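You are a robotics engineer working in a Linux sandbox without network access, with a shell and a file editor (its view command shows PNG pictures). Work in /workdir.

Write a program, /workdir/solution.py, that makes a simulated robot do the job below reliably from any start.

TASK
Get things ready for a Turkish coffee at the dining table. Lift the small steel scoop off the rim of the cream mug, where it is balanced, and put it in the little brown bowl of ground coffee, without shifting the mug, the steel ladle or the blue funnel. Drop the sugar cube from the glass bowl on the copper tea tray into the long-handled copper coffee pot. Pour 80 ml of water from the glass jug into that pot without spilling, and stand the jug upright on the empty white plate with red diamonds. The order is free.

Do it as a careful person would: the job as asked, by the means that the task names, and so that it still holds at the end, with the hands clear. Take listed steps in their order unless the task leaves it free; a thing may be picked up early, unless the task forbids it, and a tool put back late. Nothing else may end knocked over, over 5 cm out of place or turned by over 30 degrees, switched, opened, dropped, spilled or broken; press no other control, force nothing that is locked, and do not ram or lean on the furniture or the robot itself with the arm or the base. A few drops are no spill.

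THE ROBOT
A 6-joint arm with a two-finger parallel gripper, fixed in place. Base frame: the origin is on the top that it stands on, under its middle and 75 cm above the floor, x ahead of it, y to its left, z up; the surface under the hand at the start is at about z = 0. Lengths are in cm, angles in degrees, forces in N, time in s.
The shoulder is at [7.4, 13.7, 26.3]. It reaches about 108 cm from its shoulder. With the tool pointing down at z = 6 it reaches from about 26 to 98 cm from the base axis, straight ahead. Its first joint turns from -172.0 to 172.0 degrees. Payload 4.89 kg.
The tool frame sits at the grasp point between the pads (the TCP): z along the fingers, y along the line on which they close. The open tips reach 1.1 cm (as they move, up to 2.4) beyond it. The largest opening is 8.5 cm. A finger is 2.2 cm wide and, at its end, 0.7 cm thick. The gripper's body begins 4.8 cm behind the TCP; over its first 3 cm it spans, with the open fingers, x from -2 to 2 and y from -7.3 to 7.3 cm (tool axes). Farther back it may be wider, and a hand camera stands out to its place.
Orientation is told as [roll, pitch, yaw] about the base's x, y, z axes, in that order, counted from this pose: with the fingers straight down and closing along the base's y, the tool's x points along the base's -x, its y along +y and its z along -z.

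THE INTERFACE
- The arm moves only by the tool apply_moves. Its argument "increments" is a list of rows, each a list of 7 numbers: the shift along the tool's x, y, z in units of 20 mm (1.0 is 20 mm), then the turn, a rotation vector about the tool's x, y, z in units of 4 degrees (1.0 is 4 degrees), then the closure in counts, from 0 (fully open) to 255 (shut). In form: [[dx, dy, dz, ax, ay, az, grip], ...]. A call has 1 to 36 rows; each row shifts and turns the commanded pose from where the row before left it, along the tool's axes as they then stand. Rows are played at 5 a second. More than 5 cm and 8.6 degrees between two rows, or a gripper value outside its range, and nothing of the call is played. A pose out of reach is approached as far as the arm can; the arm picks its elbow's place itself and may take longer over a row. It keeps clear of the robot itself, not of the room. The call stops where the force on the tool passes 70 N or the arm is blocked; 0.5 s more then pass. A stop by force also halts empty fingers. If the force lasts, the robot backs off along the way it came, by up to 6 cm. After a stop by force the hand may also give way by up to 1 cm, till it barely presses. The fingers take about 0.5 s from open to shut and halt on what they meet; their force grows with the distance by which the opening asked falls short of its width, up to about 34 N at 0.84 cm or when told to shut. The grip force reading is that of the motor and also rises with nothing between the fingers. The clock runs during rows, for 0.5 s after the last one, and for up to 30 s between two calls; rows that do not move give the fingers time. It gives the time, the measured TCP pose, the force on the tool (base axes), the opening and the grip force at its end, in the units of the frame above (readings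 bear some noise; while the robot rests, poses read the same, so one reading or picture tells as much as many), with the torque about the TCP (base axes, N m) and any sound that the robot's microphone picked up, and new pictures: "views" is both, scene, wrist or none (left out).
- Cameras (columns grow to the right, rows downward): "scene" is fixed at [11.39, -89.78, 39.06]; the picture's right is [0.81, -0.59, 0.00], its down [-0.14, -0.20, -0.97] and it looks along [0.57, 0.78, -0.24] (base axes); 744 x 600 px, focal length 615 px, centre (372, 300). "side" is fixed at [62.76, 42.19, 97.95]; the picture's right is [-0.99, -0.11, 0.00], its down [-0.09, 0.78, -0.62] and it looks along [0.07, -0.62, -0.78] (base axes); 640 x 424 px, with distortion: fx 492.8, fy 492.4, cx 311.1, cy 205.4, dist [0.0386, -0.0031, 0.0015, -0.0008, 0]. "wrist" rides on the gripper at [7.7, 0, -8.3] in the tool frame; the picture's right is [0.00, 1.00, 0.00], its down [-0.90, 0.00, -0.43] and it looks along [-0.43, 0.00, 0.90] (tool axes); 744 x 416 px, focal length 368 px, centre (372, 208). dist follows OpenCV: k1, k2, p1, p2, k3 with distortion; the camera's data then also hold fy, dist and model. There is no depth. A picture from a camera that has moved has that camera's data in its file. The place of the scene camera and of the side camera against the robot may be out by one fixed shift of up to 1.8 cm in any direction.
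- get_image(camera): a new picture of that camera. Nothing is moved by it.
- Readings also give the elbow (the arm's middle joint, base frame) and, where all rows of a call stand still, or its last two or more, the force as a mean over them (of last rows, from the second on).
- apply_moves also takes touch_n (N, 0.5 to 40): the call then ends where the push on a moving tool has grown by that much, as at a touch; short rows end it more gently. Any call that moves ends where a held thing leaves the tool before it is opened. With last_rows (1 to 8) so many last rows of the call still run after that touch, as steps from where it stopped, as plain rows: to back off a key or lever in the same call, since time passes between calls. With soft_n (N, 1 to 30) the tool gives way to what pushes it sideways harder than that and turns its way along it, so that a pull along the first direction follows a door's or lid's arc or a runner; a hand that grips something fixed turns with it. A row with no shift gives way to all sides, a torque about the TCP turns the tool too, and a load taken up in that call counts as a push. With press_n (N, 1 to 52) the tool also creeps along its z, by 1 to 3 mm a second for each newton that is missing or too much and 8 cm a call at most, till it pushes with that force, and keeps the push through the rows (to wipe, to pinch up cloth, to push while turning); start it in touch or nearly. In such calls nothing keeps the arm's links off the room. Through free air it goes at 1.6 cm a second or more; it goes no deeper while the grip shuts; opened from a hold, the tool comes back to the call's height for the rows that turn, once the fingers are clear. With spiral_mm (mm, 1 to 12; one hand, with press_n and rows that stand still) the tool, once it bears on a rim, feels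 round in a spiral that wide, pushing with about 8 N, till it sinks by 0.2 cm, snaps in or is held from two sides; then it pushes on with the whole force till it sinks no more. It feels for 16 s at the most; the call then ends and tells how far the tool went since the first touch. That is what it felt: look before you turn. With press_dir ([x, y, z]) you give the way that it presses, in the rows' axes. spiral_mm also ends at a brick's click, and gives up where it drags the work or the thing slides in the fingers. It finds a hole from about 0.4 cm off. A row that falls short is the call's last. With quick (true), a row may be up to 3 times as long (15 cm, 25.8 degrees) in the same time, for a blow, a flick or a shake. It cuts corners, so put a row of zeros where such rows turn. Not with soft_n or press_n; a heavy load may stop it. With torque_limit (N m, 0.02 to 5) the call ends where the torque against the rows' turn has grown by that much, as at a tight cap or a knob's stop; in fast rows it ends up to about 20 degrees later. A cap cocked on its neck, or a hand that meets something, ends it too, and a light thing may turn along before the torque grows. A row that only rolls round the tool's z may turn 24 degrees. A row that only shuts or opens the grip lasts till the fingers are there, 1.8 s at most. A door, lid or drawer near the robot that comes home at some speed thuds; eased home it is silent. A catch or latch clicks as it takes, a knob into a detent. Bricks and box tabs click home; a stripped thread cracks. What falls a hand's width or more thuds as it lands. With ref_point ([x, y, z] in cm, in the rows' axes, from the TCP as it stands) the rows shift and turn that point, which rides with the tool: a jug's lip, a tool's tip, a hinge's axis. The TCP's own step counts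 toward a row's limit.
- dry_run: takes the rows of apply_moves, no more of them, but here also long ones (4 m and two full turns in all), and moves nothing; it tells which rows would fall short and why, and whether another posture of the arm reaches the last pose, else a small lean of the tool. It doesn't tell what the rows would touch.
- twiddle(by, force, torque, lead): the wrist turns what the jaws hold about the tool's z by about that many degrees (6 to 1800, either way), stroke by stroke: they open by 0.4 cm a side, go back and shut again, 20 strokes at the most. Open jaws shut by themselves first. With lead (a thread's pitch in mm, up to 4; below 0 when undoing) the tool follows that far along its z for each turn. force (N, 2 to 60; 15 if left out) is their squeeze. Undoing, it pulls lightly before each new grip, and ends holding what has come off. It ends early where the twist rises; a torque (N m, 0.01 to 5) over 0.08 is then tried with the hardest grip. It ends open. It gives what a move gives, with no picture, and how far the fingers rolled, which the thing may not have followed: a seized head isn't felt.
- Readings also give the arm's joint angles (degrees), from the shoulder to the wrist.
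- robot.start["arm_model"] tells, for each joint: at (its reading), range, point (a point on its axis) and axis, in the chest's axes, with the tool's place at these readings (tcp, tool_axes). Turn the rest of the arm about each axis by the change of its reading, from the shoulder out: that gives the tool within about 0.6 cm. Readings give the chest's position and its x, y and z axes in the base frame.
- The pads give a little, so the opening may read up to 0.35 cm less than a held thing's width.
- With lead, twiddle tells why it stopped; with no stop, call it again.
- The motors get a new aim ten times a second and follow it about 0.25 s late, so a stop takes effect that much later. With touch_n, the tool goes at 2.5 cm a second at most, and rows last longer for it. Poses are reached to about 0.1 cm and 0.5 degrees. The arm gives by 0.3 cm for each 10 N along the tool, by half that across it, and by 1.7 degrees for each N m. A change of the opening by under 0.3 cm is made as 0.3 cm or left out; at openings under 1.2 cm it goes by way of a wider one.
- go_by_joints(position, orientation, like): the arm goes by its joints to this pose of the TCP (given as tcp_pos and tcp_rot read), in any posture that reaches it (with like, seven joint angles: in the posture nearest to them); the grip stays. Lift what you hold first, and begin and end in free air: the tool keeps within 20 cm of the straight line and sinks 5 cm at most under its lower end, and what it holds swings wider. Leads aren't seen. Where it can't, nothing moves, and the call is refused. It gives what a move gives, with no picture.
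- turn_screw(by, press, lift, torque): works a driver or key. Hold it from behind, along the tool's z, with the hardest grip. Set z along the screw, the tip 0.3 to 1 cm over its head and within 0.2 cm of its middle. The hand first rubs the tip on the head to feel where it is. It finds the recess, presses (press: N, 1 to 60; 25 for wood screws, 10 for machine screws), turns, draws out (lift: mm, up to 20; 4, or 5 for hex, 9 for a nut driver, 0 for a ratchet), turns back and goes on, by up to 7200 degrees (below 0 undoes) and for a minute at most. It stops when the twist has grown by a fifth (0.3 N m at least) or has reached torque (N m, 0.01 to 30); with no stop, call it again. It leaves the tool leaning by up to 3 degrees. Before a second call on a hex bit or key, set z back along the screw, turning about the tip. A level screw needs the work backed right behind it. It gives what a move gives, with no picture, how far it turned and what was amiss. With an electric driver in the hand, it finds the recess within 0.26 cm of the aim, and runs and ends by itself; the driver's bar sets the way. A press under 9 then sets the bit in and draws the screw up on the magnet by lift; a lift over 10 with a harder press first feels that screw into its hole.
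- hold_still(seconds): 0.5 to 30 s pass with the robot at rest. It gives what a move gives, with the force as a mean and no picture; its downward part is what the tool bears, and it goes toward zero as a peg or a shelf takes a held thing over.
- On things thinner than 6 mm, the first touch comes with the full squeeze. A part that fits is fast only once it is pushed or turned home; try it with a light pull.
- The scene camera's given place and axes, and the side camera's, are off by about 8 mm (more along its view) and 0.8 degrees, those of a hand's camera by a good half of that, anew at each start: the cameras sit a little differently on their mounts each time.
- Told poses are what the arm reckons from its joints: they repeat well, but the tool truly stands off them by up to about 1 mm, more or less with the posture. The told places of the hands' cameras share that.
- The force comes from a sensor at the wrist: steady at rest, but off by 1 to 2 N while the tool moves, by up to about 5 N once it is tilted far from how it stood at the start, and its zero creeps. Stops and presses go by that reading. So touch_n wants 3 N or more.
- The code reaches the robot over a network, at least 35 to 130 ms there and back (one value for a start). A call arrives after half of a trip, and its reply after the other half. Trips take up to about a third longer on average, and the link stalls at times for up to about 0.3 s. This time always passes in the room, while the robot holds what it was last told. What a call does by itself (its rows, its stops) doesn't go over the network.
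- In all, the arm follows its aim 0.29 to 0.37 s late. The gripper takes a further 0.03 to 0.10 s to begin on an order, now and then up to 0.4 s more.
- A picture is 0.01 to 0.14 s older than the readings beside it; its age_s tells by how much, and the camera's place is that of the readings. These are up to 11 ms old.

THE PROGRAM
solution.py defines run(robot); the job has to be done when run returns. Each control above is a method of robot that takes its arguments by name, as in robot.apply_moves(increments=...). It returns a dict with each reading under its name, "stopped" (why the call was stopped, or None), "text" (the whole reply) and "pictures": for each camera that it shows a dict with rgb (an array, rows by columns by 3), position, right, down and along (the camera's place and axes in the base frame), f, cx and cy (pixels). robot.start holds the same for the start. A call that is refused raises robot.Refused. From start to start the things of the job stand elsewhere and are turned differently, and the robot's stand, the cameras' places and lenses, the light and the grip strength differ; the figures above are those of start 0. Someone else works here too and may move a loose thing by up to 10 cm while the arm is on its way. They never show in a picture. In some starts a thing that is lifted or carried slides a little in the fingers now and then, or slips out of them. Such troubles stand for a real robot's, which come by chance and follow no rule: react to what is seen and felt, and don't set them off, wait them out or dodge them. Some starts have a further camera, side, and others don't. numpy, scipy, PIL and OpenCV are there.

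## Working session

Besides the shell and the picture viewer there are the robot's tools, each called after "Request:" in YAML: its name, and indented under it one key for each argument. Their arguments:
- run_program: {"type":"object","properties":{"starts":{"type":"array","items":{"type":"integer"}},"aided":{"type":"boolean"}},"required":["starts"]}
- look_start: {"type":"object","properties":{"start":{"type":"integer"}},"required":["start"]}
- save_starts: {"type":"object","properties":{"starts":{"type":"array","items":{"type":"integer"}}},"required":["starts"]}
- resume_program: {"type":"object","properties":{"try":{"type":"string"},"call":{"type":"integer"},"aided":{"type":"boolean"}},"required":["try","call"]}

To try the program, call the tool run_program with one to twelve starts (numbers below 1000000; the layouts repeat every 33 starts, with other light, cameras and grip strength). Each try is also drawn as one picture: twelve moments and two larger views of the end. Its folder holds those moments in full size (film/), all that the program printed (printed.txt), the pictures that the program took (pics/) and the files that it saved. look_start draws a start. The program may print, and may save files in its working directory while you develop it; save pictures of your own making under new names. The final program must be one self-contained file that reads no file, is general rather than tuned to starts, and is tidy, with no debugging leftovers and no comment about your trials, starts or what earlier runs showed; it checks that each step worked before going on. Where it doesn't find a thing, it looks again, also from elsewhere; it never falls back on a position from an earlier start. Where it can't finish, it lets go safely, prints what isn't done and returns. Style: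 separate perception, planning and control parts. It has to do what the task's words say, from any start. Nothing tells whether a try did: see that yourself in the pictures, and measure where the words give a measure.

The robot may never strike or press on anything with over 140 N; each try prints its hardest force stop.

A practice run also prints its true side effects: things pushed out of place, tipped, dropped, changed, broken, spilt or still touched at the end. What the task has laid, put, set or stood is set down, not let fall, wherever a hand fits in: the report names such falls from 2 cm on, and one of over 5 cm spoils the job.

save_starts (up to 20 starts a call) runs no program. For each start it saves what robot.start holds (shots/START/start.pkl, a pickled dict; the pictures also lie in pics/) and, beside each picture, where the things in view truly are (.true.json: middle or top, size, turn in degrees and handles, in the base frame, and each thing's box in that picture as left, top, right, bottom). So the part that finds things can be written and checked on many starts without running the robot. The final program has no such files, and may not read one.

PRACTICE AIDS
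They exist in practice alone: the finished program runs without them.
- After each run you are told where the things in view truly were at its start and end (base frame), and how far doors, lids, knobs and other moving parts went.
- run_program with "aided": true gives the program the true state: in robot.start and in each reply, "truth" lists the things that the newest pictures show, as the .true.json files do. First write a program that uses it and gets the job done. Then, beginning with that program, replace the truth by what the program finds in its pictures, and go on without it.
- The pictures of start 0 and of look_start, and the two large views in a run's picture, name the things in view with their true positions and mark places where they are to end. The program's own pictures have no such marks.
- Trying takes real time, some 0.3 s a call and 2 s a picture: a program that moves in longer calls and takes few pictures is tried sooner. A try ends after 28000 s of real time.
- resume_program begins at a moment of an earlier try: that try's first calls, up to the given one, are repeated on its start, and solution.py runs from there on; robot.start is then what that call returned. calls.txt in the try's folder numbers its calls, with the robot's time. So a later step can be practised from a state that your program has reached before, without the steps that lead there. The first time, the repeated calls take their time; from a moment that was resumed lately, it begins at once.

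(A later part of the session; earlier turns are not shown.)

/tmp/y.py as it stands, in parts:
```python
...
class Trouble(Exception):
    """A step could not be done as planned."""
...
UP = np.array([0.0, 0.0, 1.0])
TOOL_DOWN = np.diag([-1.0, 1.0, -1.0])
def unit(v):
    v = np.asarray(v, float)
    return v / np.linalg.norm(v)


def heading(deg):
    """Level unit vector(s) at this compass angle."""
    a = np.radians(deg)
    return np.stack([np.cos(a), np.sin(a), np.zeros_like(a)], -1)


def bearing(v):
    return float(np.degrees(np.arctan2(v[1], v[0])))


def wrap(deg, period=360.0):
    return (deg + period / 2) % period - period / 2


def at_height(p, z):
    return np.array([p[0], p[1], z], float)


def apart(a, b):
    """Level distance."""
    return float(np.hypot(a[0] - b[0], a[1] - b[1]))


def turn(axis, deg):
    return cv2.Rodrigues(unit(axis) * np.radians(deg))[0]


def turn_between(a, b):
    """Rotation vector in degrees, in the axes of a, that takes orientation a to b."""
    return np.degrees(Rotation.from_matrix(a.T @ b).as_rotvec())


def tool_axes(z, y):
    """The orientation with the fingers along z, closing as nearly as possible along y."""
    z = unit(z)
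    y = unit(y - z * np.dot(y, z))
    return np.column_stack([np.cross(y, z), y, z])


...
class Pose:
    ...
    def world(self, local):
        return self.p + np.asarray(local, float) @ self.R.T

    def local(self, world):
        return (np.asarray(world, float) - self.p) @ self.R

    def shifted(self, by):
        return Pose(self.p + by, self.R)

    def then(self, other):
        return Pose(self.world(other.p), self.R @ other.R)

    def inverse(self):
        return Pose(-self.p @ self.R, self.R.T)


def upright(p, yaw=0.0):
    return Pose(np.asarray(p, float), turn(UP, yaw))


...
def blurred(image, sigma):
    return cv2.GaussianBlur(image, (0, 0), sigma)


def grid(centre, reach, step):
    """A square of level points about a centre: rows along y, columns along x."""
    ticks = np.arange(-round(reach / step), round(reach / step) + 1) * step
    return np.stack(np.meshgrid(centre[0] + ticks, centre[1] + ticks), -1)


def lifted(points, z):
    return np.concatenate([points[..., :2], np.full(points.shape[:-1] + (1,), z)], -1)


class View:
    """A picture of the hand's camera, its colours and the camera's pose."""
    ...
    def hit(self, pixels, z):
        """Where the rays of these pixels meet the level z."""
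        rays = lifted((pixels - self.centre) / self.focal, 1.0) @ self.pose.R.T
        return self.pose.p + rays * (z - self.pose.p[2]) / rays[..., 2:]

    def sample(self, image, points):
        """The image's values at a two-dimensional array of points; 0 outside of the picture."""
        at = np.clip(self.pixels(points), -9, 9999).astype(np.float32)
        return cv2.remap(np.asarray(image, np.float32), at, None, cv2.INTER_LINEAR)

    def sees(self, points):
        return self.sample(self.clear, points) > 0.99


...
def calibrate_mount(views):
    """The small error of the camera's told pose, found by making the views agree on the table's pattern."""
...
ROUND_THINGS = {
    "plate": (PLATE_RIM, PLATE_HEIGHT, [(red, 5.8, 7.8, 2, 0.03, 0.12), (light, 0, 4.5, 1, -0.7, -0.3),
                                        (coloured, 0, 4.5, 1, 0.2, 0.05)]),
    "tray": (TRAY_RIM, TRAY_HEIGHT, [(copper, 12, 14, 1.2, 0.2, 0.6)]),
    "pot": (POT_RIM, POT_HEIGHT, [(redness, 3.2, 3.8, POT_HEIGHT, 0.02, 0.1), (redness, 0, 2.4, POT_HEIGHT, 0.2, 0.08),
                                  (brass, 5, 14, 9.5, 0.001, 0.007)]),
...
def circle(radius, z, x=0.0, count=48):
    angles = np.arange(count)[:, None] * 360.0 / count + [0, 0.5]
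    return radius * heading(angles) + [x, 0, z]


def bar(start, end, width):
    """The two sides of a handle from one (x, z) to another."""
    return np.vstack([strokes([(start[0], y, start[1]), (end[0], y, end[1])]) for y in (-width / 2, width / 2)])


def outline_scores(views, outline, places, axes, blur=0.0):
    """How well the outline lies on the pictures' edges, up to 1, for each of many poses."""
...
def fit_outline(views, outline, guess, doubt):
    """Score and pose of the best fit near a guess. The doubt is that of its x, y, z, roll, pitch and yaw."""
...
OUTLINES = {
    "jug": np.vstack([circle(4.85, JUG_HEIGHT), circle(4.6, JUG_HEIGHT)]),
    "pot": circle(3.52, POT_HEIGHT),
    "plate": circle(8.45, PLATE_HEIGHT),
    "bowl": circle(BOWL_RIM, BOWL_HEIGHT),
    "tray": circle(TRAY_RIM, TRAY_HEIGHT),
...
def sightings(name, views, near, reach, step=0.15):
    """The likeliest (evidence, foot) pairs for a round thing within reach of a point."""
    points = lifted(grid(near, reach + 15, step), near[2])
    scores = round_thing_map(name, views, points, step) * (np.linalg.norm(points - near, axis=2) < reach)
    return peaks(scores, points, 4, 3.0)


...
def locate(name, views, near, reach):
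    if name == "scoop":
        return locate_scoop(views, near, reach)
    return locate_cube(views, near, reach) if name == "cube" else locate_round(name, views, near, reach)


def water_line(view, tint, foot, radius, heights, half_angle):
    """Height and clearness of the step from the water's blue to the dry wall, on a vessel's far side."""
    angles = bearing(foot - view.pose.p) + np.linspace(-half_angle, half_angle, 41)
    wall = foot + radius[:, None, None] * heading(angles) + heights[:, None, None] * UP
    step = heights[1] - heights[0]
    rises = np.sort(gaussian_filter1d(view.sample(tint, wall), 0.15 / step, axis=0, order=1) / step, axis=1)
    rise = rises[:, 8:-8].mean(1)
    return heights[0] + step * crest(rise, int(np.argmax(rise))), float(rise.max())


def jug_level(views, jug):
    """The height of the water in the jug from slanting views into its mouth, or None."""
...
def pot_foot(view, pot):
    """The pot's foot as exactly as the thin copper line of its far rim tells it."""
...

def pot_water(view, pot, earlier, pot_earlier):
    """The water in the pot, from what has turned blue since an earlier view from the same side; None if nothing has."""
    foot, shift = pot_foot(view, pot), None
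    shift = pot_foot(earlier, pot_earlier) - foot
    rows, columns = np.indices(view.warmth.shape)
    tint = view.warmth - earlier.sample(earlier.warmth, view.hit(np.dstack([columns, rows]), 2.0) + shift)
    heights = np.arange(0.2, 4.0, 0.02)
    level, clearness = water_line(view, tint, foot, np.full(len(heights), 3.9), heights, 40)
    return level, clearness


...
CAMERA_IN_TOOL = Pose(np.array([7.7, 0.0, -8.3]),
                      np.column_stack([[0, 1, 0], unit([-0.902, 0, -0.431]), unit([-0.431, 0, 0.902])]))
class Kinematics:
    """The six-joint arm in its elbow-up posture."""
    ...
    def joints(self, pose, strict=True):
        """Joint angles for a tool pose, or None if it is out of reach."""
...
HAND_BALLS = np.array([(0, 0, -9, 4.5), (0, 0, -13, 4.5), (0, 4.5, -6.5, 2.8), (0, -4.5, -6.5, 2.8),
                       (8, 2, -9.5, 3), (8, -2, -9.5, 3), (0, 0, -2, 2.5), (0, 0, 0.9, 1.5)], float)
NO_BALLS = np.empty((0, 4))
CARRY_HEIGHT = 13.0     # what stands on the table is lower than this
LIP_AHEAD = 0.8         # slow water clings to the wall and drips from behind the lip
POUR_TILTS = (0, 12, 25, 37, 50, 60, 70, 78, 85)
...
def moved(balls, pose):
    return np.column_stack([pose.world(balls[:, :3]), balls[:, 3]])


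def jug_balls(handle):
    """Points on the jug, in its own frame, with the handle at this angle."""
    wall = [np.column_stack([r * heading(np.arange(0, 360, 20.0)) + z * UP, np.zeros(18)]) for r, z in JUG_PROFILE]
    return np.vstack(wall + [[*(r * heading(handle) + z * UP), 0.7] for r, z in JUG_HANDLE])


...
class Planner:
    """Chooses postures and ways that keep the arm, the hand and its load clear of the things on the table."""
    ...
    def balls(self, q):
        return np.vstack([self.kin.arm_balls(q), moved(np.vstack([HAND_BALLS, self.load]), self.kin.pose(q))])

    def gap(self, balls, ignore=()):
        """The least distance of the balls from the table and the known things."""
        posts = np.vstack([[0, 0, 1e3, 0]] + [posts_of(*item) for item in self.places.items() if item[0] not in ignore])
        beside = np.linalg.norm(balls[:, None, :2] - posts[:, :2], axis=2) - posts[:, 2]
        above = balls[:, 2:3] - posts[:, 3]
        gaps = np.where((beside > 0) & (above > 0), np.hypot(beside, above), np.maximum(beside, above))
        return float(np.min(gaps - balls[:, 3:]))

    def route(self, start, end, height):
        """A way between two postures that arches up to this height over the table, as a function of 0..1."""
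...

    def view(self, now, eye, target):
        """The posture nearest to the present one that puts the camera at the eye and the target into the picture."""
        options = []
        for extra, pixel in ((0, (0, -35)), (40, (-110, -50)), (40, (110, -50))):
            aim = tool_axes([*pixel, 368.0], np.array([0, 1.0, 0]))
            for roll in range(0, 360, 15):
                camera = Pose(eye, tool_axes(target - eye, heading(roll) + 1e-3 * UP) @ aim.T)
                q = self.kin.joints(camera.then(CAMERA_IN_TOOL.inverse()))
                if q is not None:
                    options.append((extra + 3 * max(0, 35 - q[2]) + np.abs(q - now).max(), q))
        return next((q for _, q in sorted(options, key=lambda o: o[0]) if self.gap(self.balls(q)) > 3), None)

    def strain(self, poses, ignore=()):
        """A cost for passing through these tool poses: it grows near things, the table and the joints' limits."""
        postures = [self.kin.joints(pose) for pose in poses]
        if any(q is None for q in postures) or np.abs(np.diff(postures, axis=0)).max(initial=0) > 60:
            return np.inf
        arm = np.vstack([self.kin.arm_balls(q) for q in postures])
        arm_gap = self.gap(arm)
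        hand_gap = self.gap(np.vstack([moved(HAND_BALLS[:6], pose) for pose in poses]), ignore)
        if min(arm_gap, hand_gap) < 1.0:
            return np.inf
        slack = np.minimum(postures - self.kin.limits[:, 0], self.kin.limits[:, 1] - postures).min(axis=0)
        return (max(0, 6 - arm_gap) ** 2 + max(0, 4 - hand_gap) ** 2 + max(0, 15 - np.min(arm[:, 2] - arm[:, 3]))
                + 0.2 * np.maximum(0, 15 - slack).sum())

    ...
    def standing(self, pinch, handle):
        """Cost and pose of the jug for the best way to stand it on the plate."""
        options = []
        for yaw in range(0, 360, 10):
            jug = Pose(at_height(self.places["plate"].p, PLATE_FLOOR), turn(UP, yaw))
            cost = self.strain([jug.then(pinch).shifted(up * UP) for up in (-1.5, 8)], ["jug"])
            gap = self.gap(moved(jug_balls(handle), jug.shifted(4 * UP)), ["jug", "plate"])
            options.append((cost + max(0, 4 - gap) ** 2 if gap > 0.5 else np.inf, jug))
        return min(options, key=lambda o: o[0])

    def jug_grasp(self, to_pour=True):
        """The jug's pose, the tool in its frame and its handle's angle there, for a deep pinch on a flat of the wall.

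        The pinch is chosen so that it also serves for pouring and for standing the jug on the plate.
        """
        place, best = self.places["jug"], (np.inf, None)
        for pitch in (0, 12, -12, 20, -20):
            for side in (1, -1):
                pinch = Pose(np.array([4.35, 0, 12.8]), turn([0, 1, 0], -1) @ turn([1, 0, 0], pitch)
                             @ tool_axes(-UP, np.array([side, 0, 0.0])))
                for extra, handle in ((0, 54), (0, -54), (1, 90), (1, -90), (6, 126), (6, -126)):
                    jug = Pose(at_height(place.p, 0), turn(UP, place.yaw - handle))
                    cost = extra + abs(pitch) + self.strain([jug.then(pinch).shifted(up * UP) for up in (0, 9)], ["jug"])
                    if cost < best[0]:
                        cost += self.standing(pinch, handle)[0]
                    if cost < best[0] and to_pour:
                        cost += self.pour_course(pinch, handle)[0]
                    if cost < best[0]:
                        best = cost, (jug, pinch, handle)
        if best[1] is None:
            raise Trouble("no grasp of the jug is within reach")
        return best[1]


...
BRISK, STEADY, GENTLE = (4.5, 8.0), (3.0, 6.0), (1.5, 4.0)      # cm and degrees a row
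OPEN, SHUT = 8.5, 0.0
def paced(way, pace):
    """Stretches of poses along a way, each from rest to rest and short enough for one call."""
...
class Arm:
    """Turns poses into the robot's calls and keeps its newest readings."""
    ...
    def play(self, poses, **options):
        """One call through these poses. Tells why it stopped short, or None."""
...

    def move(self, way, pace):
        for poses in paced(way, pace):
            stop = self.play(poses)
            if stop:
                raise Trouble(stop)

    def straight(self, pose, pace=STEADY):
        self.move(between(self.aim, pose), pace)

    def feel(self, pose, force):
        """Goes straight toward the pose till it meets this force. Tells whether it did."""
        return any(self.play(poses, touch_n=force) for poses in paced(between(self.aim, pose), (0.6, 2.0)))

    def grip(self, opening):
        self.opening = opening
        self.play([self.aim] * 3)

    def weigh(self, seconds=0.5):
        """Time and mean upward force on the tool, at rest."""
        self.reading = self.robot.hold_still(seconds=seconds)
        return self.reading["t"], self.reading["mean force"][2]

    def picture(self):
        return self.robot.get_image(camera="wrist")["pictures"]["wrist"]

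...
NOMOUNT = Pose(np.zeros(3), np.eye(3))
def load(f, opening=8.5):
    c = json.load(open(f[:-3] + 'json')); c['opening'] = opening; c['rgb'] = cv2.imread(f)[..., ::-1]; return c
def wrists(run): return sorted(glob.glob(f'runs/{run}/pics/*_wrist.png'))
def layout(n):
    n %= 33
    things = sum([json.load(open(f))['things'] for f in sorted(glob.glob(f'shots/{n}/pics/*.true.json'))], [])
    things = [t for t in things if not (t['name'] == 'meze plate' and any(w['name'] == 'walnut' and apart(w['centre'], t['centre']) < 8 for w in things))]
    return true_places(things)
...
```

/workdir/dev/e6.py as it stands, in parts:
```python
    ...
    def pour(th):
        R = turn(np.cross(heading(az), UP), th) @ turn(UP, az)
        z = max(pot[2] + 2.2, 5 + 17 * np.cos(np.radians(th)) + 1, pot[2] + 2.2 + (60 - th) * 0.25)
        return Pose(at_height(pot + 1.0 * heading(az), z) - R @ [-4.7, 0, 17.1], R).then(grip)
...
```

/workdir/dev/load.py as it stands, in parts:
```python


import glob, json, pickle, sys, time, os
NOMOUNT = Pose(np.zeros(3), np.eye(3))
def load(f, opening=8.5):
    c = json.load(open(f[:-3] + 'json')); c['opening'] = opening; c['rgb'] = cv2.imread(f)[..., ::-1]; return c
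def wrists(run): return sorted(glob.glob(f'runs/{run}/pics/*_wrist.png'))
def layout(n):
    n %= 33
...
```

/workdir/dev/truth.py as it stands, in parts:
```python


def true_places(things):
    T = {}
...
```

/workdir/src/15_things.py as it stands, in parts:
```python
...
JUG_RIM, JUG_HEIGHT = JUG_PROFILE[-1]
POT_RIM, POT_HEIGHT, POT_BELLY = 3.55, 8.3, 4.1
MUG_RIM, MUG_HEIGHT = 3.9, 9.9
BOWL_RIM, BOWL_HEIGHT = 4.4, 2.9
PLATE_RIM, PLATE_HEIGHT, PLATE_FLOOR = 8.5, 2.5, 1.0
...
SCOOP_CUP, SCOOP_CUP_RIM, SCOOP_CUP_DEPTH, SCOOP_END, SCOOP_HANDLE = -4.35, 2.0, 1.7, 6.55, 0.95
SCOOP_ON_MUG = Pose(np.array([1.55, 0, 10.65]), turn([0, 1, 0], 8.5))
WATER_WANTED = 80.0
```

```bash
cd /workdir && python3 - <<'EOF'
s = open('src/34_locate.py').read()
i = s.index('def water_line')
gauges = s[i:]; s = s[:i]
s += '''def confirm(name, view, pose):
    """The thing's pose, refined in a view from close by; None if it isn't there any more."""
    turning = 1.5 if name in ("cube", "scoop") else 0
    score, found = fit_outline([view], in_sight(view, OUTLINES[name], pose), pose, [0.2, 0.2, 0, 0, 0, turning])
    note('confirm', name, round(score, 2), pose.local(found.p).round(2))
    return found if score > 0.2 and apart(found.p, pose.p) < 0.8 else None


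def in_sight(view, outline, pose):
    return outline[view.sees(pose.world(outline[:, :1]))[:, 0]]


def jug_in_hand(view, jug, handle):
    """The held jug's pose, from its rim and neck next to the camera. It can slide along the pads and turn on them."""
    rings = [circle(radius, z, count=180) for radius, z in ((4.85, JUG_HEIGHT), (4.6, JUG_HEIGHT), (4.4, 14.2))]
    outline = in_sight(view, np.vstack(rings + [bar((5.2, 14.6), (10, 14.1), 1.0) @ turn(UP, handle).T]), jug)
    places = jug.world(np.arange(-0.6, 6, 0.05)[:, None] * -UP)
    scores = outline_scores([view], outline, places, np.tile(jug.R, (len(places), 1, 1)), 4.0)
    pinch = Pose(np.array([0, 0, 13.0]), np.eye(3))
    score, found = fit_outline([view], outline - pinch.p, Pose(places[scores.argmax()], jug.R).then(pinch),
                               [0.08, 0.15, 0.15, 1.0, 0, 0])
    found = found.then(pinch.inverse())
    note('inhand', round(score, 2), jug.local(found.world(pinch.p)).round(2) - pinch.p, turn_between(jug.R, found.R).round(1))
    return found if score > 0.15 else None


def scoop_in_hand(view, scoop):
    """The held scoop's pose; it can slide along the pads and swing on them."""
    pinch = Pose(np.array([SCOOP_PINCH, 0, 0]), np.eye(3))
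    score, found = fit_outline([view], in_sight(view, OUTLINES["scoop"], scoop) - pinch.p, scoop.then(pinch),
                               [0.3, 0.08, 0.2, 0, 3, 1])
    found = found.then(pinch.inverse())
    note('inhand scoop', round(score, 2), scoop.local(found.world(pinch.p)).round(2) - pinch.p, turn_between(scoop.R, found.R).round(1))
    return found if score > 0.2 else None
'''
open('src/34_locate.py', 'w').write(s)
j = gauges.index('def pot_water')
gauges = '\n\n' + gauges[:j] + '''def seen_again(image, earlier, view, shift, z):
    """An image of an earlier view, laid over this view so that a level of the pot, shifted since, coincides."""
    rows, columns = np.indices(image.shape)
    return earlier.sample(image, view.hit(np.dstack([columns, rows]), z) - shift)


def pot_water(view, pot, earlier, pot_earlier):
    """The water in the pot, from what has turned blue since an earlier view from the same side; None if nothing has."""
    foot = pot_foot(view, pot)
    tint = view.warmth - seen_again(earlier.warmth, earlier, view, foot - pot_foot(earlier, pot_earlier), 2.0)
    heights = np.arange(0.2, 4.0, 0.02)
    level, clearness = water_line(view, tint, foot, np.full(len(heights), POT_INSIDE), heights, 40)
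    note('pot level', round(level, 3), round(clearness, 3))
    return np.pi * POT_INSIDE ** 2 * (level - POT_FLOOR) if clearness > 0.06 else None


def pot_floor_change(view, earlier, pot):
    """How much the most changed cube-sized patch of the pot's floor differs between two views from above."""
    points = lifted(grid(pot.p, 4, 0.1), 1.0)
    change = np.abs(blurred(view.sample(view.light, points) - earlier.sample(earlier.light, points), 4))
    return float(np.max(change * (np.linalg.norm(points - pot.p, axis=2) < 3.4)))
'''
open('src/36_gauge.py', 'w').write(gauges)

s = open('src/15_things.py').read()
s = s.replace("POT_RIM, POT_HEIGHT, POT_BELLY = 3.55, 8.3, 4.1", "POT_RIM, POT_HEIGHT, POT_BELLY, POT_INSIDE, POT_FLOOR = 3.55, 8.3, 4.1, 3.9, 0.08")
s = s.replace("SCOOP_ON_MUG =", "SCOOP_PINCH = 4.7\nSCOOP_ON_MUG =")
open('src/15_things.py', 'w').write(s)

s = open('src/50_plan.py').read()
s = s.replace("LIP_AHEAD = 0.8         # slow water clings to the wall and drips from behind the lip", "LIP_AHEAD = 0.3         # the stream falls ahead of the lip, the last drips behind it")
s = s.replace('''    def view(self, now, eye, target):
        """The posture nearest to the present one that puts the camera at the eye and the target into the picture."""
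        options = []''', '''    def view(self, like, eye, target):
        """The posture nearest to a given one with the camera at the eye, or as near as it gets, and on the target."""
        for inward in range(0, 25, 4):
            posture = self.view_from(like, eye + inward * unit(at_height(self.kin.base - eye, 0)), target)
            if posture is not None:
                return posture
        raise Trouble("there is no place to look from")

    def view_from(self, like, eye, target):
        options = []''')
s = s.replace("np.abs(q - now).max(), q))", "np.abs(q - like).max(), q))")
s = s.replace('''    def strain(self, poses, ignore=()):''', '''    def survey(self, like, azimuth, radius):
        """The posture for a view straight down from high above, with the picture's long side pointing outward."""
        eye = at_height(self.kin.base, 66) + radius * heading(azimuth)
        postures = [self.kin.joints(Pose(eye, tool_axes(-UP, heading(azimuth + side))).then(CAMERA_IN_TOOL.inverse()))
                    for side in (90, -90)]
        return min((q for q in postures if q is not None), key=lambda q: np.abs(q - like).max(), default=None)

    def peek(self, like, pinch, target, radius):
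        """The posture nearest to a given one that shows a round thing at a slant, past the upright jug in the hand."""
        camera, options = pinch.then(CAMERA_IN_TOOL), []
        hand = CAMERA_IN_TOOL.local(np.vstack([self.load[:, :3], FINGER_POINTS]))
        depth = (CARRY_HEIGHT + camera.p[2] - target[2]) / np.cos(np.radians(PEEK_SLANT))
        for azimuth in range(-90, 91, 10):
            ray = turn(heading(azimuth + 90), -PEEK_SLANT) @ -UP
            x, y, z = ray @ camera.R
            free = min(np.arccos(np.max(hand @ [x, y, z] / np.linalg.norm(hand, axis=1))),
                       0.79 - abs(np.arctan2(x, z)), 0.51 - abs(np.arctan2(y, z))) - radius / depth
            for yaw in range(0, 360, 15):
                R = turn(UP, yaw)
                q = self.kin.joints(Pose(target - R @ (depth * ray + camera.p), R).then(pinch))
                if q is not None:
                    options.append((np.abs(q - like).max() + 3 * max(0, 30 - q[2]) + 1000 * max(0, 0.1 - free), q))
        posture = next((q for _, q in sorted(options, key=lambda o: o[0]) if self.gap(self.balls(q)) > 0.5), None)
        if posture is None:
            raise Trouble("there is no place to look from with the jug in the hand")
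        return posture

    def strain(self, poses, ignore=()):''')
s = s.replace('''NO_BALLS = np.empty((0, 4))''', '''FINGER_POINTS = np.array([(1.2, y, z) for y, z in ((1.2, 2.4), (2, 0), (3.5, -2), (5, -3.5))] * 2) * np.repeat([[1, 1, 1], [1, -1, 1]], 4, 0)
NO_BALLS = np.empty((0, 4))
PEEK_SLANT = 31.0''')
s = s.replace('jug = Pose(at_height(self.places["plate"].p, PLATE_FLOOR), turn(UP, yaw))', 'jug = upright(self.places["plate"].p + PLATE_FLOOR * UP, yaw)')
s = s.replace('jug = Pose(at_height(place.p, 0), turn(UP, place.yaw - handle))', 'jug = upright(place.p, place.yaw - handle)')
s += '''
    def cheapest(self, options, what):
        """The choice with the least cost of (cost, choice) pairs."""
        cost, choice = min(options, key=lambda option: option[0])
        if not np.isfinite(cost):
            raise Trouble(f"{what} is out of reach")
        return choice

    def detour(self, like, pose):
        return np.abs(self.kin.joints(pose, strict=False) - like).max() / 20

    def cube_grasp(self, like):
        """The tool in the cube's frame, with the camera turned away from the tea glasses."""
        cube, options = self.places["cube"], []
        away = bearing(cube.p - self.places["tray"].p)
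        for yaw in (0, 90, 180, 270):
            pinch = Pose(1.6 * UP, tool_axes(-UP, heading(yaw)))
            tool = cube.then(pinch)
            cost = self.strain([tool, tool.shifted(10 * UP)], ["tray"]) + abs(wrap(tool.yaw - away)) / 20
            options.append((cost + self.detour(like, tool), pinch))
        return self.cheapest(options, "the sugar cube")

    def cube_drop(self, like):
        """The tool in the pot's frame, with the finger tips just inside its mouth."""
        options = []
        for yaw in range(0, 360, 15):
            drop = Pose((POT_HEIGHT + 0.7) * UP, tool_axes(-UP, heading(yaw)))
            tool = self.places["pot"].then(drop)
            options.append((self.strain([tool, tool.shifted(8 * UP)]) + self.detour(like, tool), drop))
        return self.cheapest(options, "the pot")

    def scoop_grasp(self):
        """The tool in the scoop's frame, for a pinch near the handle's end that leans outward no more than needed."""
        scoop, options = self.places["scoop"], []
        at, along = scoop.world([SCOOP_PINCH, 0, -0.25]), heading(scoop.yaw)
        for lean in range(0, 45, 2):
            z = turn(np.cross(at_height(at - self.kin.base, 0), UP), lean) @ -UP
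            tool = Pose(at - 1.6 * z, tool_axes(z, np.cross(along, z)))
            cost = self.strain([tool.shifted(-8 * z), tool, tool.shifted(3 * UP)], ["mug", "scoop"])
            options.append((cost + lean / 2, scoop.inverse().then(tool)))
        return self.cheapest(options, "the scoop")

    def scoop_rest(self, like, pinch):
        """The scoop in the bowl's frame: its cup on the coffee, a little past the middle, its handle over the rim."""
        options = []
        for yaw in range(0, 360, 15):
            R = turn(UP, yaw) @ turn([0, 1, 0], -12)
            rest = Pose(BOWL_HEIGHT * UP - 0.8 * heading(yaw) - R @ [SCOOP_CUP, 0, 0], R)
            tool = self.places["bowl"].then(rest).then(pinch)
            cost = self.strain([tool, tool.shifted(8 * UP)], ["bowl"]) + self.detour(like, tool)
            room = self.gap(moved(HAND_BALLS[6:], tool) * [1, 1, 0, 1] + [0, 0, 5, 0], ["bowl"])
            options.append((cost + max(0, 2.5 - room) ** 2, rest))
        return self.cheapest(options, "the bowl")


class Spout:
    """Tells how much a brisk tilt of the jug pours, and learns from what it did pour.

    Water runs over the lip as over a weir, once the tilt passes an onset that rises as the jug empties. Slow water
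    clings to the wall and spills, so the jug is tipped quickly, held briefly and tipped back.
    """
    ML_PER_DEGREE, FLOW, LAG = 24.3, 0.054, 0.12

    def __init__(self, level):
        self.onset = 67.0 - 3.15 * (level - 7.05)

    def outflow(self, tilts, onset):
        """What a sequence of tilts, one a row, pours."""
        poured, tilt, tick = 0.0, tilts[0], 0.02
        for aim in np.interp(np.arange(0, len(tilts) + 2, 0.1), np.arange(len(tilts)), tilts):
            tilt += (aim - tilt) * tick / self.LAG
            poured += tick * self.FLOW * max(0.0, self.ML_PER_DEGREE * (tilt - onset) - poured) ** 1.5
        return poured

    def pulse(self, amount):
        """The tilts, one a row, that pour this amount."""
        held = int(np.clip(amount / 8, 1, 7))

        def tilts(peak):
            return peak - np.array([11, 9.5, 6, 2] + [0] * held + [2.5, 7, 11.5, 14])

        return tilts(brentq(lambda peak: self.outflow(tilts(peak), self.onset) - amount, self.onset, self.onset + 10))

    def learn(self, tilts, poured):
        onset = brentq(lambda onset: self.outflow(tilts, onset) - max(poured, 0.5), tilts.max() - 20, tilts.max())
        self.onset = onset + poured / self.ML_PER_DEGREE
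'''
open('src/50_plan.py', 'w').write(s)

s = open('src/60_arm.py').read()
s = s.replace('''    def grip(self, opening):''', '''    def lower(self, pose, doubt, force):
        """Goes down to the pose in small steps, within a doubt of its height, till the load rests with this force."""
        self.straight(pose.shifted(doubt * UP), GENTLE)
        hanging = self.lift()
        for height in np.arange(doubt - 0.25, -doubt, -0.25):
            if self.play([pose.shifted(height * UP)]) or self.reading["contact_force"][2] - hanging > force:
                return True
        return False

    def grip(self, opening):''')
s = s.replace('''    def weigh(self, seconds=0.5):
        """Time and mean upward force on the tool, at rest."""
        self.reading = self.robot.hold_still(seconds=seconds)
        return self.reading["t"], self.reading["mean force"][2]

    def picture(self):
        return self.robot.get_image(camera="wrist")["pictures"]["wrist"]''', '''    def lift(self):
        """The mean upward force on the tool over a short rest."""
        self.reading = self.robot.hold_still(seconds=0.5)
        return self.reading["mean force"][2]

    def picture(self):
        return dict(self.robot.get_image(camera="wrist")["pictures"]["wrist"], opening=self.width)''')
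open('src/60_arm.py', 'w').write(s)
EOF
cat > src/70_job.py <<'EOF'


# ======================================================================================================================
# The job
# ======================================================================================================================

TRAVEL_HEIGHT = 26.0
SURVEYS = [(66, (27, 9, -9, -27, -45)), (54, (-70, -50, -32, -14, 4, 22, 40, 60))]      # radius, azimuths
# The height of what the camera aims at, and the camera's height over it.
CLOSE_LOOKS = {"jug": (15, 24), "pot": (7, 24), "scoop": (10, 22), "cube": (2, 21), "bowl": (2, 26), "plate": (2, 32),
               "tray": (2, 40)}
MOVED_AT_MOST = 13.0


class Scout:
    """Takes the hand's camera round the table and keeps the planner's places up to date."""

    def __init__(self, arm, planner):
        self.arm, self.planner, self.places = arm, planner, planner.places
        self.mount = upright(np.zeros(3))
        self.overview, self.closeups = [], []

    def travel(self, goal):
        """Takes the arm to a posture or a tool pose."""
        posture = self.arm.kin.joints(goal) if isinstance(goal, Pose) else goal
        if posture is None:
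            raise Trouble("a pose is out of reach")
        height, pace = (CARRY_HEIGHT, STEADY) if len(self.planner.load) else (TRAVEL_HEIGHT, BRISK)
        self.arm.move(self.planner.route(self.arm.posture, posture, height), pace)

    def view(self):
        return View(self.arm.picture(), self.mount)

    def look(self, name, near, aside=0.0, twist=0.0):
        """A view from above a thing's place, or from so far to its side."""
        low, high = CLOSE_LOOKS[name]
        target = at_height(near, low)
        eye = target + high * UP + aside * heading(bearing(near - self.arm.kin.base) + 90)
        like = self.arm.posture
        like[5] -= twist * np.sign(like[5])
        self.travel(self.planner.view(like, eye, target))
        return self.view()

    def survey(self, radius, azimuths):
        self.overview = []
        for azimuth in azimuths:
            posture = self.planner.survey(self.arm.posture, azimuth, radius)
            if posture is not None:
                self.travel(posture)
                self.overview.append(self.view())

    def calibrate(self):
        """Surveys the table and finds the camera's true mount from that and from a few low, rolled views."""
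        self.survey(*SURVEYS[0])
        self.mount = calibrate_mount(self.overview)
        near = self.candidates("bowl")[0]
        views = [self.look("tray", near, aside, twist) for aside, twist in ((-8, 0), (8, 100), (0, 100))]
        self.mount = calibrate_mount(self.overview + views)

    def candidates(self, name):
        """Places where the newest survey makes a thing likely."""
        found = sightings({"scoop": "mug", "cube": "tray"}.get(name, name), self.overview,
                          at_height(self.arm.kin.base, 0) + [55, 0, 0], 70, 0.25)
        return [foot for evidence, foot in found if evidence > 0.3 * found[0][0]]

    def leads(self, name):
        if name in self.places:
            yield self.places[name].p
        else:
            yield from self.candidates(name)
        for survey in SURVEYS:
            self.survey(*survey)
            yield from self.candidates(name)

    def inspect(self, name, near):
        """A thing's pose from two close views about a lead, or None."""
        near = at_height(near, 0)
        for _ in range(2):
            top = self.look(name, near)
            pose = locate(name, [top], near, MOVED_AT_MOST)
            if pose is None:
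                return None
            off, near = apart(pose.p, near), at_height(pose.p, 0)
            if off < 4:
                break
        if name in ("plate", "tray", "bowl"):
            return pose
        self.closeups = [top] + [self.look(name, near, aside) for aside in ((10, -10) if name == "jug" else (10,))]
        return locate(name, self.closeups, near, 3)

    def find(self, name):
        """Looks for a thing where it was, and then all over the table."""
        for near in self.leads(name):
            pose = self.inspect(name, near)
            if pose is not None:
                self.places[name] = pose
                if name == "scoop":
                    self.places["mug"] = pose.then(SCOOP_ON_MUG.inverse())
                return pose
        raise Trouble(f"the {name} is nowhere to be seen")

    def peek(self, name, pinch, like):
        """With the jug in the hand, finds the pot or the plate anew. Gives the view that shows it."""
        radius, height = ROUND_THINGS[name][:2]
        last = self.places[name].p
        leads = [last] + [last + 8 * heading(angle) for angle in (0, 120, 240)]
        for _ in range(6):
            if not leads:
                break
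            lead = leads.pop(0)
            self.travel(self.planner.peek(like, pinch, lead + height * UP, radius))
            view = self.view()
            pose = locate(name, [view], last, MOVED_AT_MOST)
            if pose is not None:
                self.places[name] = pose
                if apart(pose.p, lead) < 2:
                    return view
                leads.insert(0, pose.p)
        raise Trouble(f"the {name} can't be seen past the jug")


@dataclass
class Hold:
    """A thing in the fingers: where it came from, the tool in its frame, and the angle of its handle there."""
    name: str
    origin: Pose
    pinch: Pose
    handle: float = 0.0


class Job:
    ATTEMPTS = 4

    def __init__(self, robot):
        kinematics = Kinematics(robot.start)
        self.places = {}
        self.arm = Arm(robot, kinematics)
        self.planner = Planner(kinematics, self.places)
        self.scout = Scout(self.arm, self.planner)
        self.hold = None
        self.spout = None
        self.water = 0.0

    def run(self):
        steps = [("find the things", self.find_things), ("pour the water into the pot", self.pour_water),
                 ("stand the jug on the plate", self.stand_jug), ("drop the sugar cube into the pot", self.drop_cube),
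                 ("put the scoop into the bowl", self.put_scoop)]
        undone = [f"{name} ({trouble})" for name, step in steps if (trouble := self.attempt(step))]
        print("Not done: " + "; ".join(undone) if undone else f"All done, with {self.water:.0f} ml in the pot.")

    def attempt(self, step):
        """Tries a step a few times. Gives the last trouble if it never works."""
        for _ in range(self.ATTEMPTS):
            try:
                return step()
            except Trouble as trouble:
                print(f"Trouble: {trouble}")
                last = trouble
                self.let_go()
        return last

    def let_go(self):
        """Puts back what is still in the fingers and takes the hand up."""
        try:
            if self.hold and self.holding():
                tool = self.hold.origin.then(self.hold.pinch)
                if apart(self.arm.pose.p, tool.p) > 3:
                    self.scout.travel(tool.shifted(10 * UP))
                heavy = self.hold.name == "jug"
                self.arm.lower(tool, np.clip(self.arm.pose.p[2] - tool.p[2], 1, 6 if heavy else 1), 4.5 if heavy else 1.8)
        except Trouble as trouble:
            print(f"Trouble: {trouble}")
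        if self.hold:
            self.places[self.hold.name] = self.hold.origin.then(upright(np.zeros(3), self.hold.handle))
        self.release(3.2, max(0.0, 22 - self.arm.pose.p[2]))

    def holding(self):
        least, most = {"jug": (0.2, 0.9), "cube": (1.35, 2.4), "scoop": (0.25, 1.4)}[self.hold.name]
        return least < self.arm.width < most

    def release(self, opening, rise):
        """Opens the fingers a little and draws them up and away."""
        self.arm.grip(max(opening, self.arm.opening))
        self.hold, self.planner.load = None, NO_BALLS
        self.arm.straight(self.arm.aim.shifted(rise * UP), GENTLE)
        self.arm.grip(OPEN)

    def hover(self, name, tool_in_thing, away):
        """Goes to a pose that far away from one at a thing, and checks the thing's place from there."""
        self.scout.travel(self.places[name].then(tool_in_thing).shifted(away))
        pose = confirm(name, self.scout.view(), self.places[name])
        if pose is None:
            raise Trouble(f"the {name} is no longer where it was")
        self.places[name] = pose
        return pose.then(tool_in_thing)

    def shut_on(self, hold, opening):
        self.hold = hold
        self.arm.grip(opening)
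        if not self.holding():
            raise Trouble(f"the fingers missed the {hold.name}")

    def find_things(self):
        self.scout.calibrate()
        for name in ("scoop", "bowl", "pot", "tray", "plate"):
            self.scout.find(name)

    # The jug

    def take_jug(self, to_pour):
        place = self.scout.find("jug")
        level = jug_level(self.scout.closeups[1:], place)
        if to_pour and level is None:
            raise Trouble("the water in the jug can't be seen")
        if to_pour:
            self.spout = Spout(level)
        jug, pinch, handle = self.planner.jug_grasp(to_pour)
        to_handle = upright(np.zeros(3), handle)
        tool = self.hover("jug", to_handle.inverse().then(pinch), 9 * UP)
        self.arm.straight(tool.shifted(9 * UP))
        self.arm.grip(3.5)
        if self.arm.feel(tool, 6):
            raise Trouble("the fingers met something on their way into the jug")
        self.shut_on(Hold("jug", self.places.pop("jug").then(to_handle.inverse()), pinch, handle), SHUT)
        self.planner.load = moved(jug_balls(handle), pinch.inverse())
        self.arm.straight(tool.shifted(9 * UP), GENTLE)
        self.check_jug(self.scout.view())

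    def check_jug(self, view):
        """Follows small slides of the jug in the fingers."""
        tool = self.arm.pose
        jug = jug_in_hand(view, tool.then(self.hold.pinch.inverse()), self.hold.handle)

    def pour_water(self):
        if self.water > WATER_WANTED - 3.5:
            return
        self.take_jug(to_pour=True)
        like = self.arm.kin.joints(self.pouring(self.pour_course(), 0))
        before, pot_before = self.scout.peek("pot", self.hold.pinch, like), self.places["pot"]
        self.check_jug(before)
        like = self.arm.posture
        for _ in range(4):
            wanted = WATER_WANTED - self.water
            tilts = self.spout.pulse(wanted if wanted < 45 else 0.62 * wanted)
            self.tip(tilts)
            view = self.scout.peek("pot", self.hold.pinch, like)
            water = max(self.water, pot_water(view, self.places["pot"], before, pot_before) or 0)
            self.spout.learn(tilts, water - self.water)
            self.water = water
            self.check_jug(view)
            if self.water > WATER_WANTED - 3.5:
                return
        raise Trouble("too little water has reached the pot")

    def pour_course(self):
        course = self.planner.pour_course(self.hold.pinch, self.hold.handle)[1]
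        if course is None:
            raise Trouble("there is no room to tilt the jug over the pot")
        return course

    def pouring(self, course, tilt):
        return pouring(self.places["pot"].p, course, tilt).then(self.hold.pinch)

    def tip(self, tilts):
        """Tilts the jug over the pot up to the first of these tilts, goes through them row by row, and rights it."""
        course = self.pour_course()
        self.scout.travel(self.pouring(course, 0))
        self.arm.move(lambda t: self.pouring(course, tilts[0] * t), STEADY)
        self.arm.move_rows([self.pouring(course, tilt) for tilt in tilts[1:]])
        self.arm.move(lambda t: self.pouring(course, tilts[-1] * (1 - t)), STEADY)

    def stand_jug(self):
        if self.hold is None:
            self.scout.find("plate")
            self.take_jug(to_pour=False)
        hold = self.hold
        like = self.arm.kin.joints(self.planner.standing(hold.pinch, hold.handle)[1].then(hold.pinch).shifted(12 * UP), False)
        self.check_jug(self.scout.peek("plate", hold.pinch, like))
        cost, jug = self.planner.standing(hold.pinch, hold.handle)
        if not np.isfinite(cost):
            raise Trouble("the plate is out of reach")
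        self.scout.travel(jug.then(hold.pinch).shifted(8 * UP))
        view = self.scout.view()
        self.check_jug(view)
        confirm("plate", view, self.places["plate"])
        if not self.arm.lower(jug.then(hold.pinch), 1.2, 4.5):
            raise Trouble("the jug doesn't come to rest on the plate")
        self.places["jug"] = jug.then(upright(np.zeros(3), hold.handle))
        self.release(3.5, 9)
        if locate("jug", [self.scout.look("jug", jug.p)], jug.p, 2.5) is None:
            raise Trouble("the jug doesn't stand in the middle of the plate")

    # The sugar cube

    def drop_cube(self):
        pot = self.scout.find("pot")
        before, above_pot = self.scout.closeups[0], None
        self.scout.find("cube")
        pinch = self.planner.cube_grasp(self.arm.posture)
        self.arm.grip(2.9)
        tool = self.hover("cube", pinch, 7 * UP)
        self.arm.straight(tool.shifted(2 * UP))
        if not self.arm.feel(tool.shifted(-1 * UP), 4) or self.arm.pose.p[2] > tool.p[2] + 0.7:
            raise Trouble("the fingers didn't reach the floor of the sugar bowl")
        self.arm.straight(self.arm.pose.shifted(0.2 * UP), GENTLE)
        cube = self.places["cube"]
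        self.shut_on(Hold("cube", cube, cube.inverse().then(self.arm.aim)), 1.2)
        self.arm.straight(self.arm.aim.shifted(11 * UP))
        tool = self.hover("pot", self.planner.cube_drop(self.arm.posture), 8 * UP)
        if not self.holding():
            raise Trouble("the sugar cube has slipped out of the fingers")
        self.arm.straight(tool.shifted(3 * UP))
        if self.arm.feel(tool, 4):
            raise Trouble("the fingers met the pot")
        self.release(2.3, 8)
        note('floor change', pot_floor_change(self.scout.look("pot", pot.p), before, pot))

    # The scoop

    def put_scoop(self):
        self.scout.find("bowl")
        self.scout.find("scoop")
        pinch = self.planner.scoop_grasp()
        back = -self.places["scoop"].then(pinch).R[:, 2]
        self.arm.grip(3.0)
        tool = self.hover("scoop", pinch, 8 * back)
        self.arm.straight(tool.shifted(3 * back))
        if self.arm.feel(tool, 4):
            raise Trouble("the fingers met something beside the scoop")
        self.shut_on(Hold("scoop", self.places["scoop"], pinch), SHUT)
        self.arm.straight(tool.shifted(3 * UP), GENTLE)
        self.arm.straight(self.arm.aim.shifted(6 * back))
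        scoop_in_hand(self.scout.view(), self.arm.pose.then(pinch.inverse()))
        rest = self.planner.scoop_rest(self.arm.posture, pinch)
        self.scout.travel(self.places["bowl"].then(rest).then(pinch).shifted(8 * UP))
        view = self.scout.view()
        scoop_in_hand(view, self.arm.pose.then(pinch.inverse()))
        confirm("bowl", view, self.places["bowl"])
        scoop = self.places["bowl"].then(rest)
        self.arm.straight(scoop.then(pinch).shifted(2 * UP))
        confirm("bowl", self.scout.view(), self.places["bowl"])
        note('rests', self.arm.lower(scoop.then(pinch), 0.9, 1.8), (self.arm.pose.p - scoop.then(pinch).p).round(2))
        self.release(2.5, 9)
        view = self.scout.look("bowl", self.places["bowl"].p)
        score, found = fit_outline([view], OUTLINES["scoop"], scoop, [0.4, 0.4, 0.2, 0, 3, 4])
        note('scoop in bowl', round(score, 2), (found.world([SCOOP_CUP, 0, 0]) - self.places['bowl'].p).round(2), turn_between(scoop.R, found.R).round())


def run(robot):
    Job(robot).run()
EOF
python3 - <<'EOF'
s = open('/workdir/src/60_arm.py').read()
s = s.replace('''    def move(self, way, pace):
        for poses in paced(way, pace):
            stop = self.play(poses)
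            if stop:
                raise Trouble(stop)
''', '''    def move_rows(self, poses):
        stop = self.play(poses)
        if stop:
            raise Trouble(stop)

    def move(self, way, pace):
        for poses in paced(way, pace):
            self.move_rows(poses)
''')
open('/workdir/src/60_arm.py', 'w').write(s)
EOF
cat > dev/log.py <<'EOF'


import pickle, sys, time, traceback
LOG = []; NOTES = open('notes.txt', 'w') if 'solution' in __file__ or __name__ != '__main__' else sys.stdout
CLOCK = [0.0]
def note(*a):
    print(f'{CLOCK[0]:.0f}', *a, file=NOTES, flush=True)
def callers(): return '/'.join(f.name for f in traceback.extract_stack() if f.name not in ('run', 'attempt', 'view', 'callers', 'picture', '<listcomp>', '<module>', '_picture'))[-70:]
LAST = {}
def watch(things, t):
    for x in things or []:
        if 'centre' not in x or 'size' not in x or x['name'] in ('walnut', 'tea glass', 'tea saucer', 'tea spoon'): continue
        key = x['name'] + ('2' if x['name'] == 'meze plate' and any(w['name'] == 'walnut' and apart(w['centre'], x['centre']) < 8 for w in things) else '')
        old = LAST.get(key); held = JOB[0].hold.name if JOB[0].hold else '-'
        if old and apart(old[0], x['centre']) > 0.8 and not (held in key and key != 'ground coffee bowl'): note('MOVED', key, old, '->', x['centre'], 'tcp', JOB[0].arm.reading['tcp_pos'])
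        LAST[key] = (x['centre'], t)
def _picture(self):
    r = self.robot.get_image(camera='wrist'); pic = dict(r['pictures']['wrist'], opening=self.width); CLOCK[0] = r.get('t', self.reading['t']); job = JOB[0]
    watch(r.get('truth'), CLOCK[0])
    LOG.append(dict(tag=callers(), opening=self.width, truth=r.get('truth'), reading={k: v for k, v in self.reading.items() if k not in ('pictures', 'truth', 'text')},
                    mount=(job.scout.mount.p, job.scout.mount.R), places={k: (v.p, v.R) for k, v in job.places.items()},
                    hold=job.hold and (job.hold.name, job.hold.pinch.p, job.hold.pinch.R, job.hold.handle)))
    note('pic', len(LOG), LOG[-1]['tag'].split('Job')[-1][-50:], self.width)
    if job.hold and r.get('truth'):
        t = [x for x in r['truth'] if x['name'] in ('glass jug', 'coffee scoop', 'sugar cube') and job.hold.name in x['name']]
        if t: note('   true in tool', self.pose.local(t[0]['centre']).round(2), 'tilt', t[0]['tilt'], 'F', self.reading['contact_force'])
    pickle.dump(LOG, open('log.pkl', 'wb'))
    return pic
Arm.picture = _picture
_find = Scout.find
def find(self, name):
    p = _find(self, name); T = true_places(LOG[-1]['truth'] or [])
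    note('found', name, p.p.round(2), round(p.yaw), *(['err', (p.p - T[name].p).round(2), round(wrap(p.yaw - T[name].yaw, 90))] if name in T else []))
    return p
Scout.find = find
_spout = Spout.__init__
def spout(self, level): _spout(self, level); note('level', round(level, 3), 'onset', round(self.onset, 2))
Spout.__init__ = spout
_let_go = Job.let_go
def let_go(self):
    note('TROUBLE', sys.exc_info()[1], self.arm.reading['tcp_pos'], self.arm.width, self.arm.reading['contact_force']); self.arm.robot.get_image(camera='scene'); self.arm.picture(); _let_go(self)
Job.let_go = let_go
JOB = []
def run(robot):
    JOB.append(Job(robot)); watch(robot.start.get('truth'), 0); t0 = time.process_time()
    JOB[0].run(); note('cpu', round(time.process_time() - t0))
EOF
cat > dev/dry.py <<'EOF'


_tip = Job.tip
Job.tip = lambda self, tilts: _tip(self, np.array([tilts[0] - 2] * 4))
def pot_water(*a): return JOB[0].water + 40
EOF
cat > mk.sh <<'EOF'
#!/bin/bash
# usage: mk.sh out extra...
out=$1; shift
cat src/[0-9]*.py "$@" > $out
EOF
echo "
def note(*a): print(*a)" >> dev/load.py
cat > /tmp/x4.py <<'EOF'
for s in (1, 9, 23):
    fs = wrists(f'012_start{s}'); m = Pose(*pickle.load(open(f'dev/mount_012_start{s}.pkl', 'rb')))
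    L = pickle.load(open(f'runs/012_start{s}/log.pkl', 'rb')); sh = [l for l in L if l['tag'] == 'shut'][0]; pinch = Pose(*sh['pinch']); handle = sh['handle']
    for i in (4, 5, 6, 10, 11):
        v = View(load(fs[i], 0.5), m); tool = v.told.then(CAMERA_IN_TOOL.inverse()); jug_in_hand(v, tool.then(pinch.inverse()), handle)
    print()
for f in wrists('010_start0')[1:5]:
    v = View(load(f, 0.3), NOMOUNT); tool = v.told.then(CAMERA_IN_TOOL.inverse()); jug_in_hand(v, tool.then(pinch.inverse()), -54)
sp = Spout(7.05)
for a in (50, 30, 15, 6): t = sp.pulse(a); print(a, t.round(1), round(sp.outflow(t, 66.5), 1), round(sp.outflow(t, 67.5), 1))
for n in (0, 5, 13, 17, 23, 27, 29, 31):
    st = pickle.load(open(f'shots/{n}/start.pkl', 'rb')); kin = Kinematics(st); P = layout(n); P.setdefault('tray', upright([47, -32, 0] if P['pot'].p[0] > 60 else [65, 18, 0]))
    pl = Planner(kin, P); q = kin.joints(Pose(np.array(st['tcp_pos']), TOOL_DOWN)); t0 = time.time()
    sv = [pl.survey(q, az, r) for r, azs in SURVEYS for az in azs]
    P['scoop'] = upright(at_height(P['mug'].p, 0), P['scoop'].yaw).then(SCOOP_ON_MUG); sg = pl.scoop_grasp(); T = P['scoop'].then(sg)
    pl.scoop_rest(q, sg); pl.cube_drop(q)
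    jug, pinch, handle = pl.jug_grasp(); del P['jug']; pl.load = moved(jug_balls(handle), pinch.inverse()); out = []
    for name in ('pot', 'plate'):
        r, h = ROUND_THINGS[name][:2]; like = kin.joints(pouring(P['pot'].p, pl.pour_course(pinch, handle)[1], 0).then(pinch)) if name == 'pot' else kin.joints(pl.standing(pinch, handle)[1].then(pinch))
        qq = pl.peek(like, pinch, P[name].p + h * UP, r); l = kin.pose(qq).then(CAMERA_IN_TOOL).local(P[name].p + h * UP); out.append(((l[:2] / l[2] * 368).round().tolist(), round(abs(qq - like).max())))
    print(n, sum(x is None for x in sv), sv[0].round(), 'lean', np.degrees(np.arccos(-T.R[2, 2])).round(), 'cam on cup side', T.R[:, 0] @ P['scoop'].R[:, 0] < 0, handle, pinch.R[:, 1].round(1), out, round(time.time() - t0, 1))
EOF
./mk.sh /tmp/y.py dev/truth.py dev/load.py /tmp/x4.py && python3 /tmp/y.py
```

```text
inhand 0.3 [0.11 0.06 0.43] [-2.4  0.  -0. ]
inhand 0.29 [ 0.   -0.02  0.6 ] [-4.4 -0.   0. ]
inhand 0.3 [0.11 0.25 0.3 ] [-0.2 -0.   0. ]
inhand 0.37 [0.07 0.19 0.87] [-4.9  0.  -0. ]
inhand 0.31 [0.16 0.18 0.14] [-0.2 -0.  -0. ]

inhand 0.31 [-0.13  0.26  0.  ] [ 2.1  0.  -0. ]
inhand 0.31 [-0.21  0.27  0.52] [-3.4 -0.  -0. ]
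inhand 0.32 [0.18 0.18 0.86] [-5.5 -0.  -0. ]
inhand 0.33 [0.16 0.19 0.75] [-4.8  0.   0. ]
inhand 0.3 [0.6  0.49 1.07] [-3.8  0.   0. ]

inhand 0.34 [0.03 0.04 0.54] [-4.1 -0.  -0. ]
inhand 0.36 [-0.   -0.04  0.07] [-1.3 -0.   0. ]
inhand 0.38 [-0.08 -0.12  0.29] [-3.3 -0.   0. ]
inhand 0.38 [-0.04 -0.11  0.31] [-3.6  0.  -0. ]
inhand 0.4 [-0.11  0.1   0.18] [-1.5 -0.   0. ]

inhand 0.16 [ 0.1   0.16 -2.62] [ 3.4  0.  -0. ]
inhand 0.16 [-0.06  0.1  -6.66] [-0.2  0.  -0. ]
inhand 0.26 [-0.13  0.72 -2.84] [ 0.3 -0.   0. ]
inhand 0.17 [ 0.21  0.39 -2.51] [ 4.5 -0.  -0. ]
50 [60.6 62.1 65.6 69.6 71.6 71.6 71.6 71.6 71.6 71.6 69.1 64.6 60.1 57.6] 57.9 42.4
30 [60.6 62.1 65.6 69.6 71.6 71.6 71.6 69.1 64.6 60.1 57.6] 35.7 24.6
15 [60.8 62.3 65.8 69.8 71.8 69.3 64.8 60.3 57.8] 18.8 11.6
6 [59.4 60.9 64.4 68.4 70.4 67.9 63.4 58.9 56.4] 8.6 3.8
0 0 [ 4. 28. 39. 57. 67. 65.] lean 16.0 cam on cup side True -54 [1. 0. 0.] [([178.0, -58.0], 16), ([151.0, -29.0], 37)] 3.7
5 0 [ 27.  27.  44.  71. 116. -90.] lean 20.0 cam on cup side True -54 [1. 0. 0.] [([126.0, -85.0], 12), ([126.0, -85.0], 25)] 10.1
13 0 [ 27.  27.  44.  71. 116. -90.] lean 16.0 cam on cup side True 54 [1. 0. 0.] [([178.0, -58.0], 16), ([151.0, -29.0], 53)] 3.9
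17 0 [ 27.  27.  44.  71. 116. -90.] lean 16.0 cam on cup side True 54 [1. 0. 0.] [([178.0, -58.0], 16), ([151.0, -29.0], 36)] 3.7
23 0 [ 27.  27.  44.  71. 116. -90.] lean 0.0 cam on cup side True 54 [1. 0. 0.] [([123.0, -6.0], 23), ([178.0, -58.0], 37)] 2.1
27 0 [ 27.  27.  44.  71. 116. -90.] lean 0.0 cam on cup side True -54 [1. 0. 0.] [([123.0, -6.0], 23), ([151.0, -29.0], 96)] 2.5Traceback (most recent call last):
  File "/tmp/y.py", line 1414, in <module>
    P['scoop'] = upright(at_height(P['mug'].p, 0), P['scoop'].yaw).then(SCOOP_ON_MUG); sg = pl.scoop_grasp(); T = P['scoop'].then(sg)
                                                                                            ~~~~~~~~~~~~~~^^
  File "/tmp/y.py", line 885, in scoop_grasp
    return self.cheapest(options, "the scoop")
           ~~~~~~~~~~~~~^^^^^^^^^^^^^^^^^^^^^^
  File "/tmp/y.py", line 850, in cheapest
    raise Trouble(f"{what} is out of reach")
Trouble: the scoop is out of reach
```

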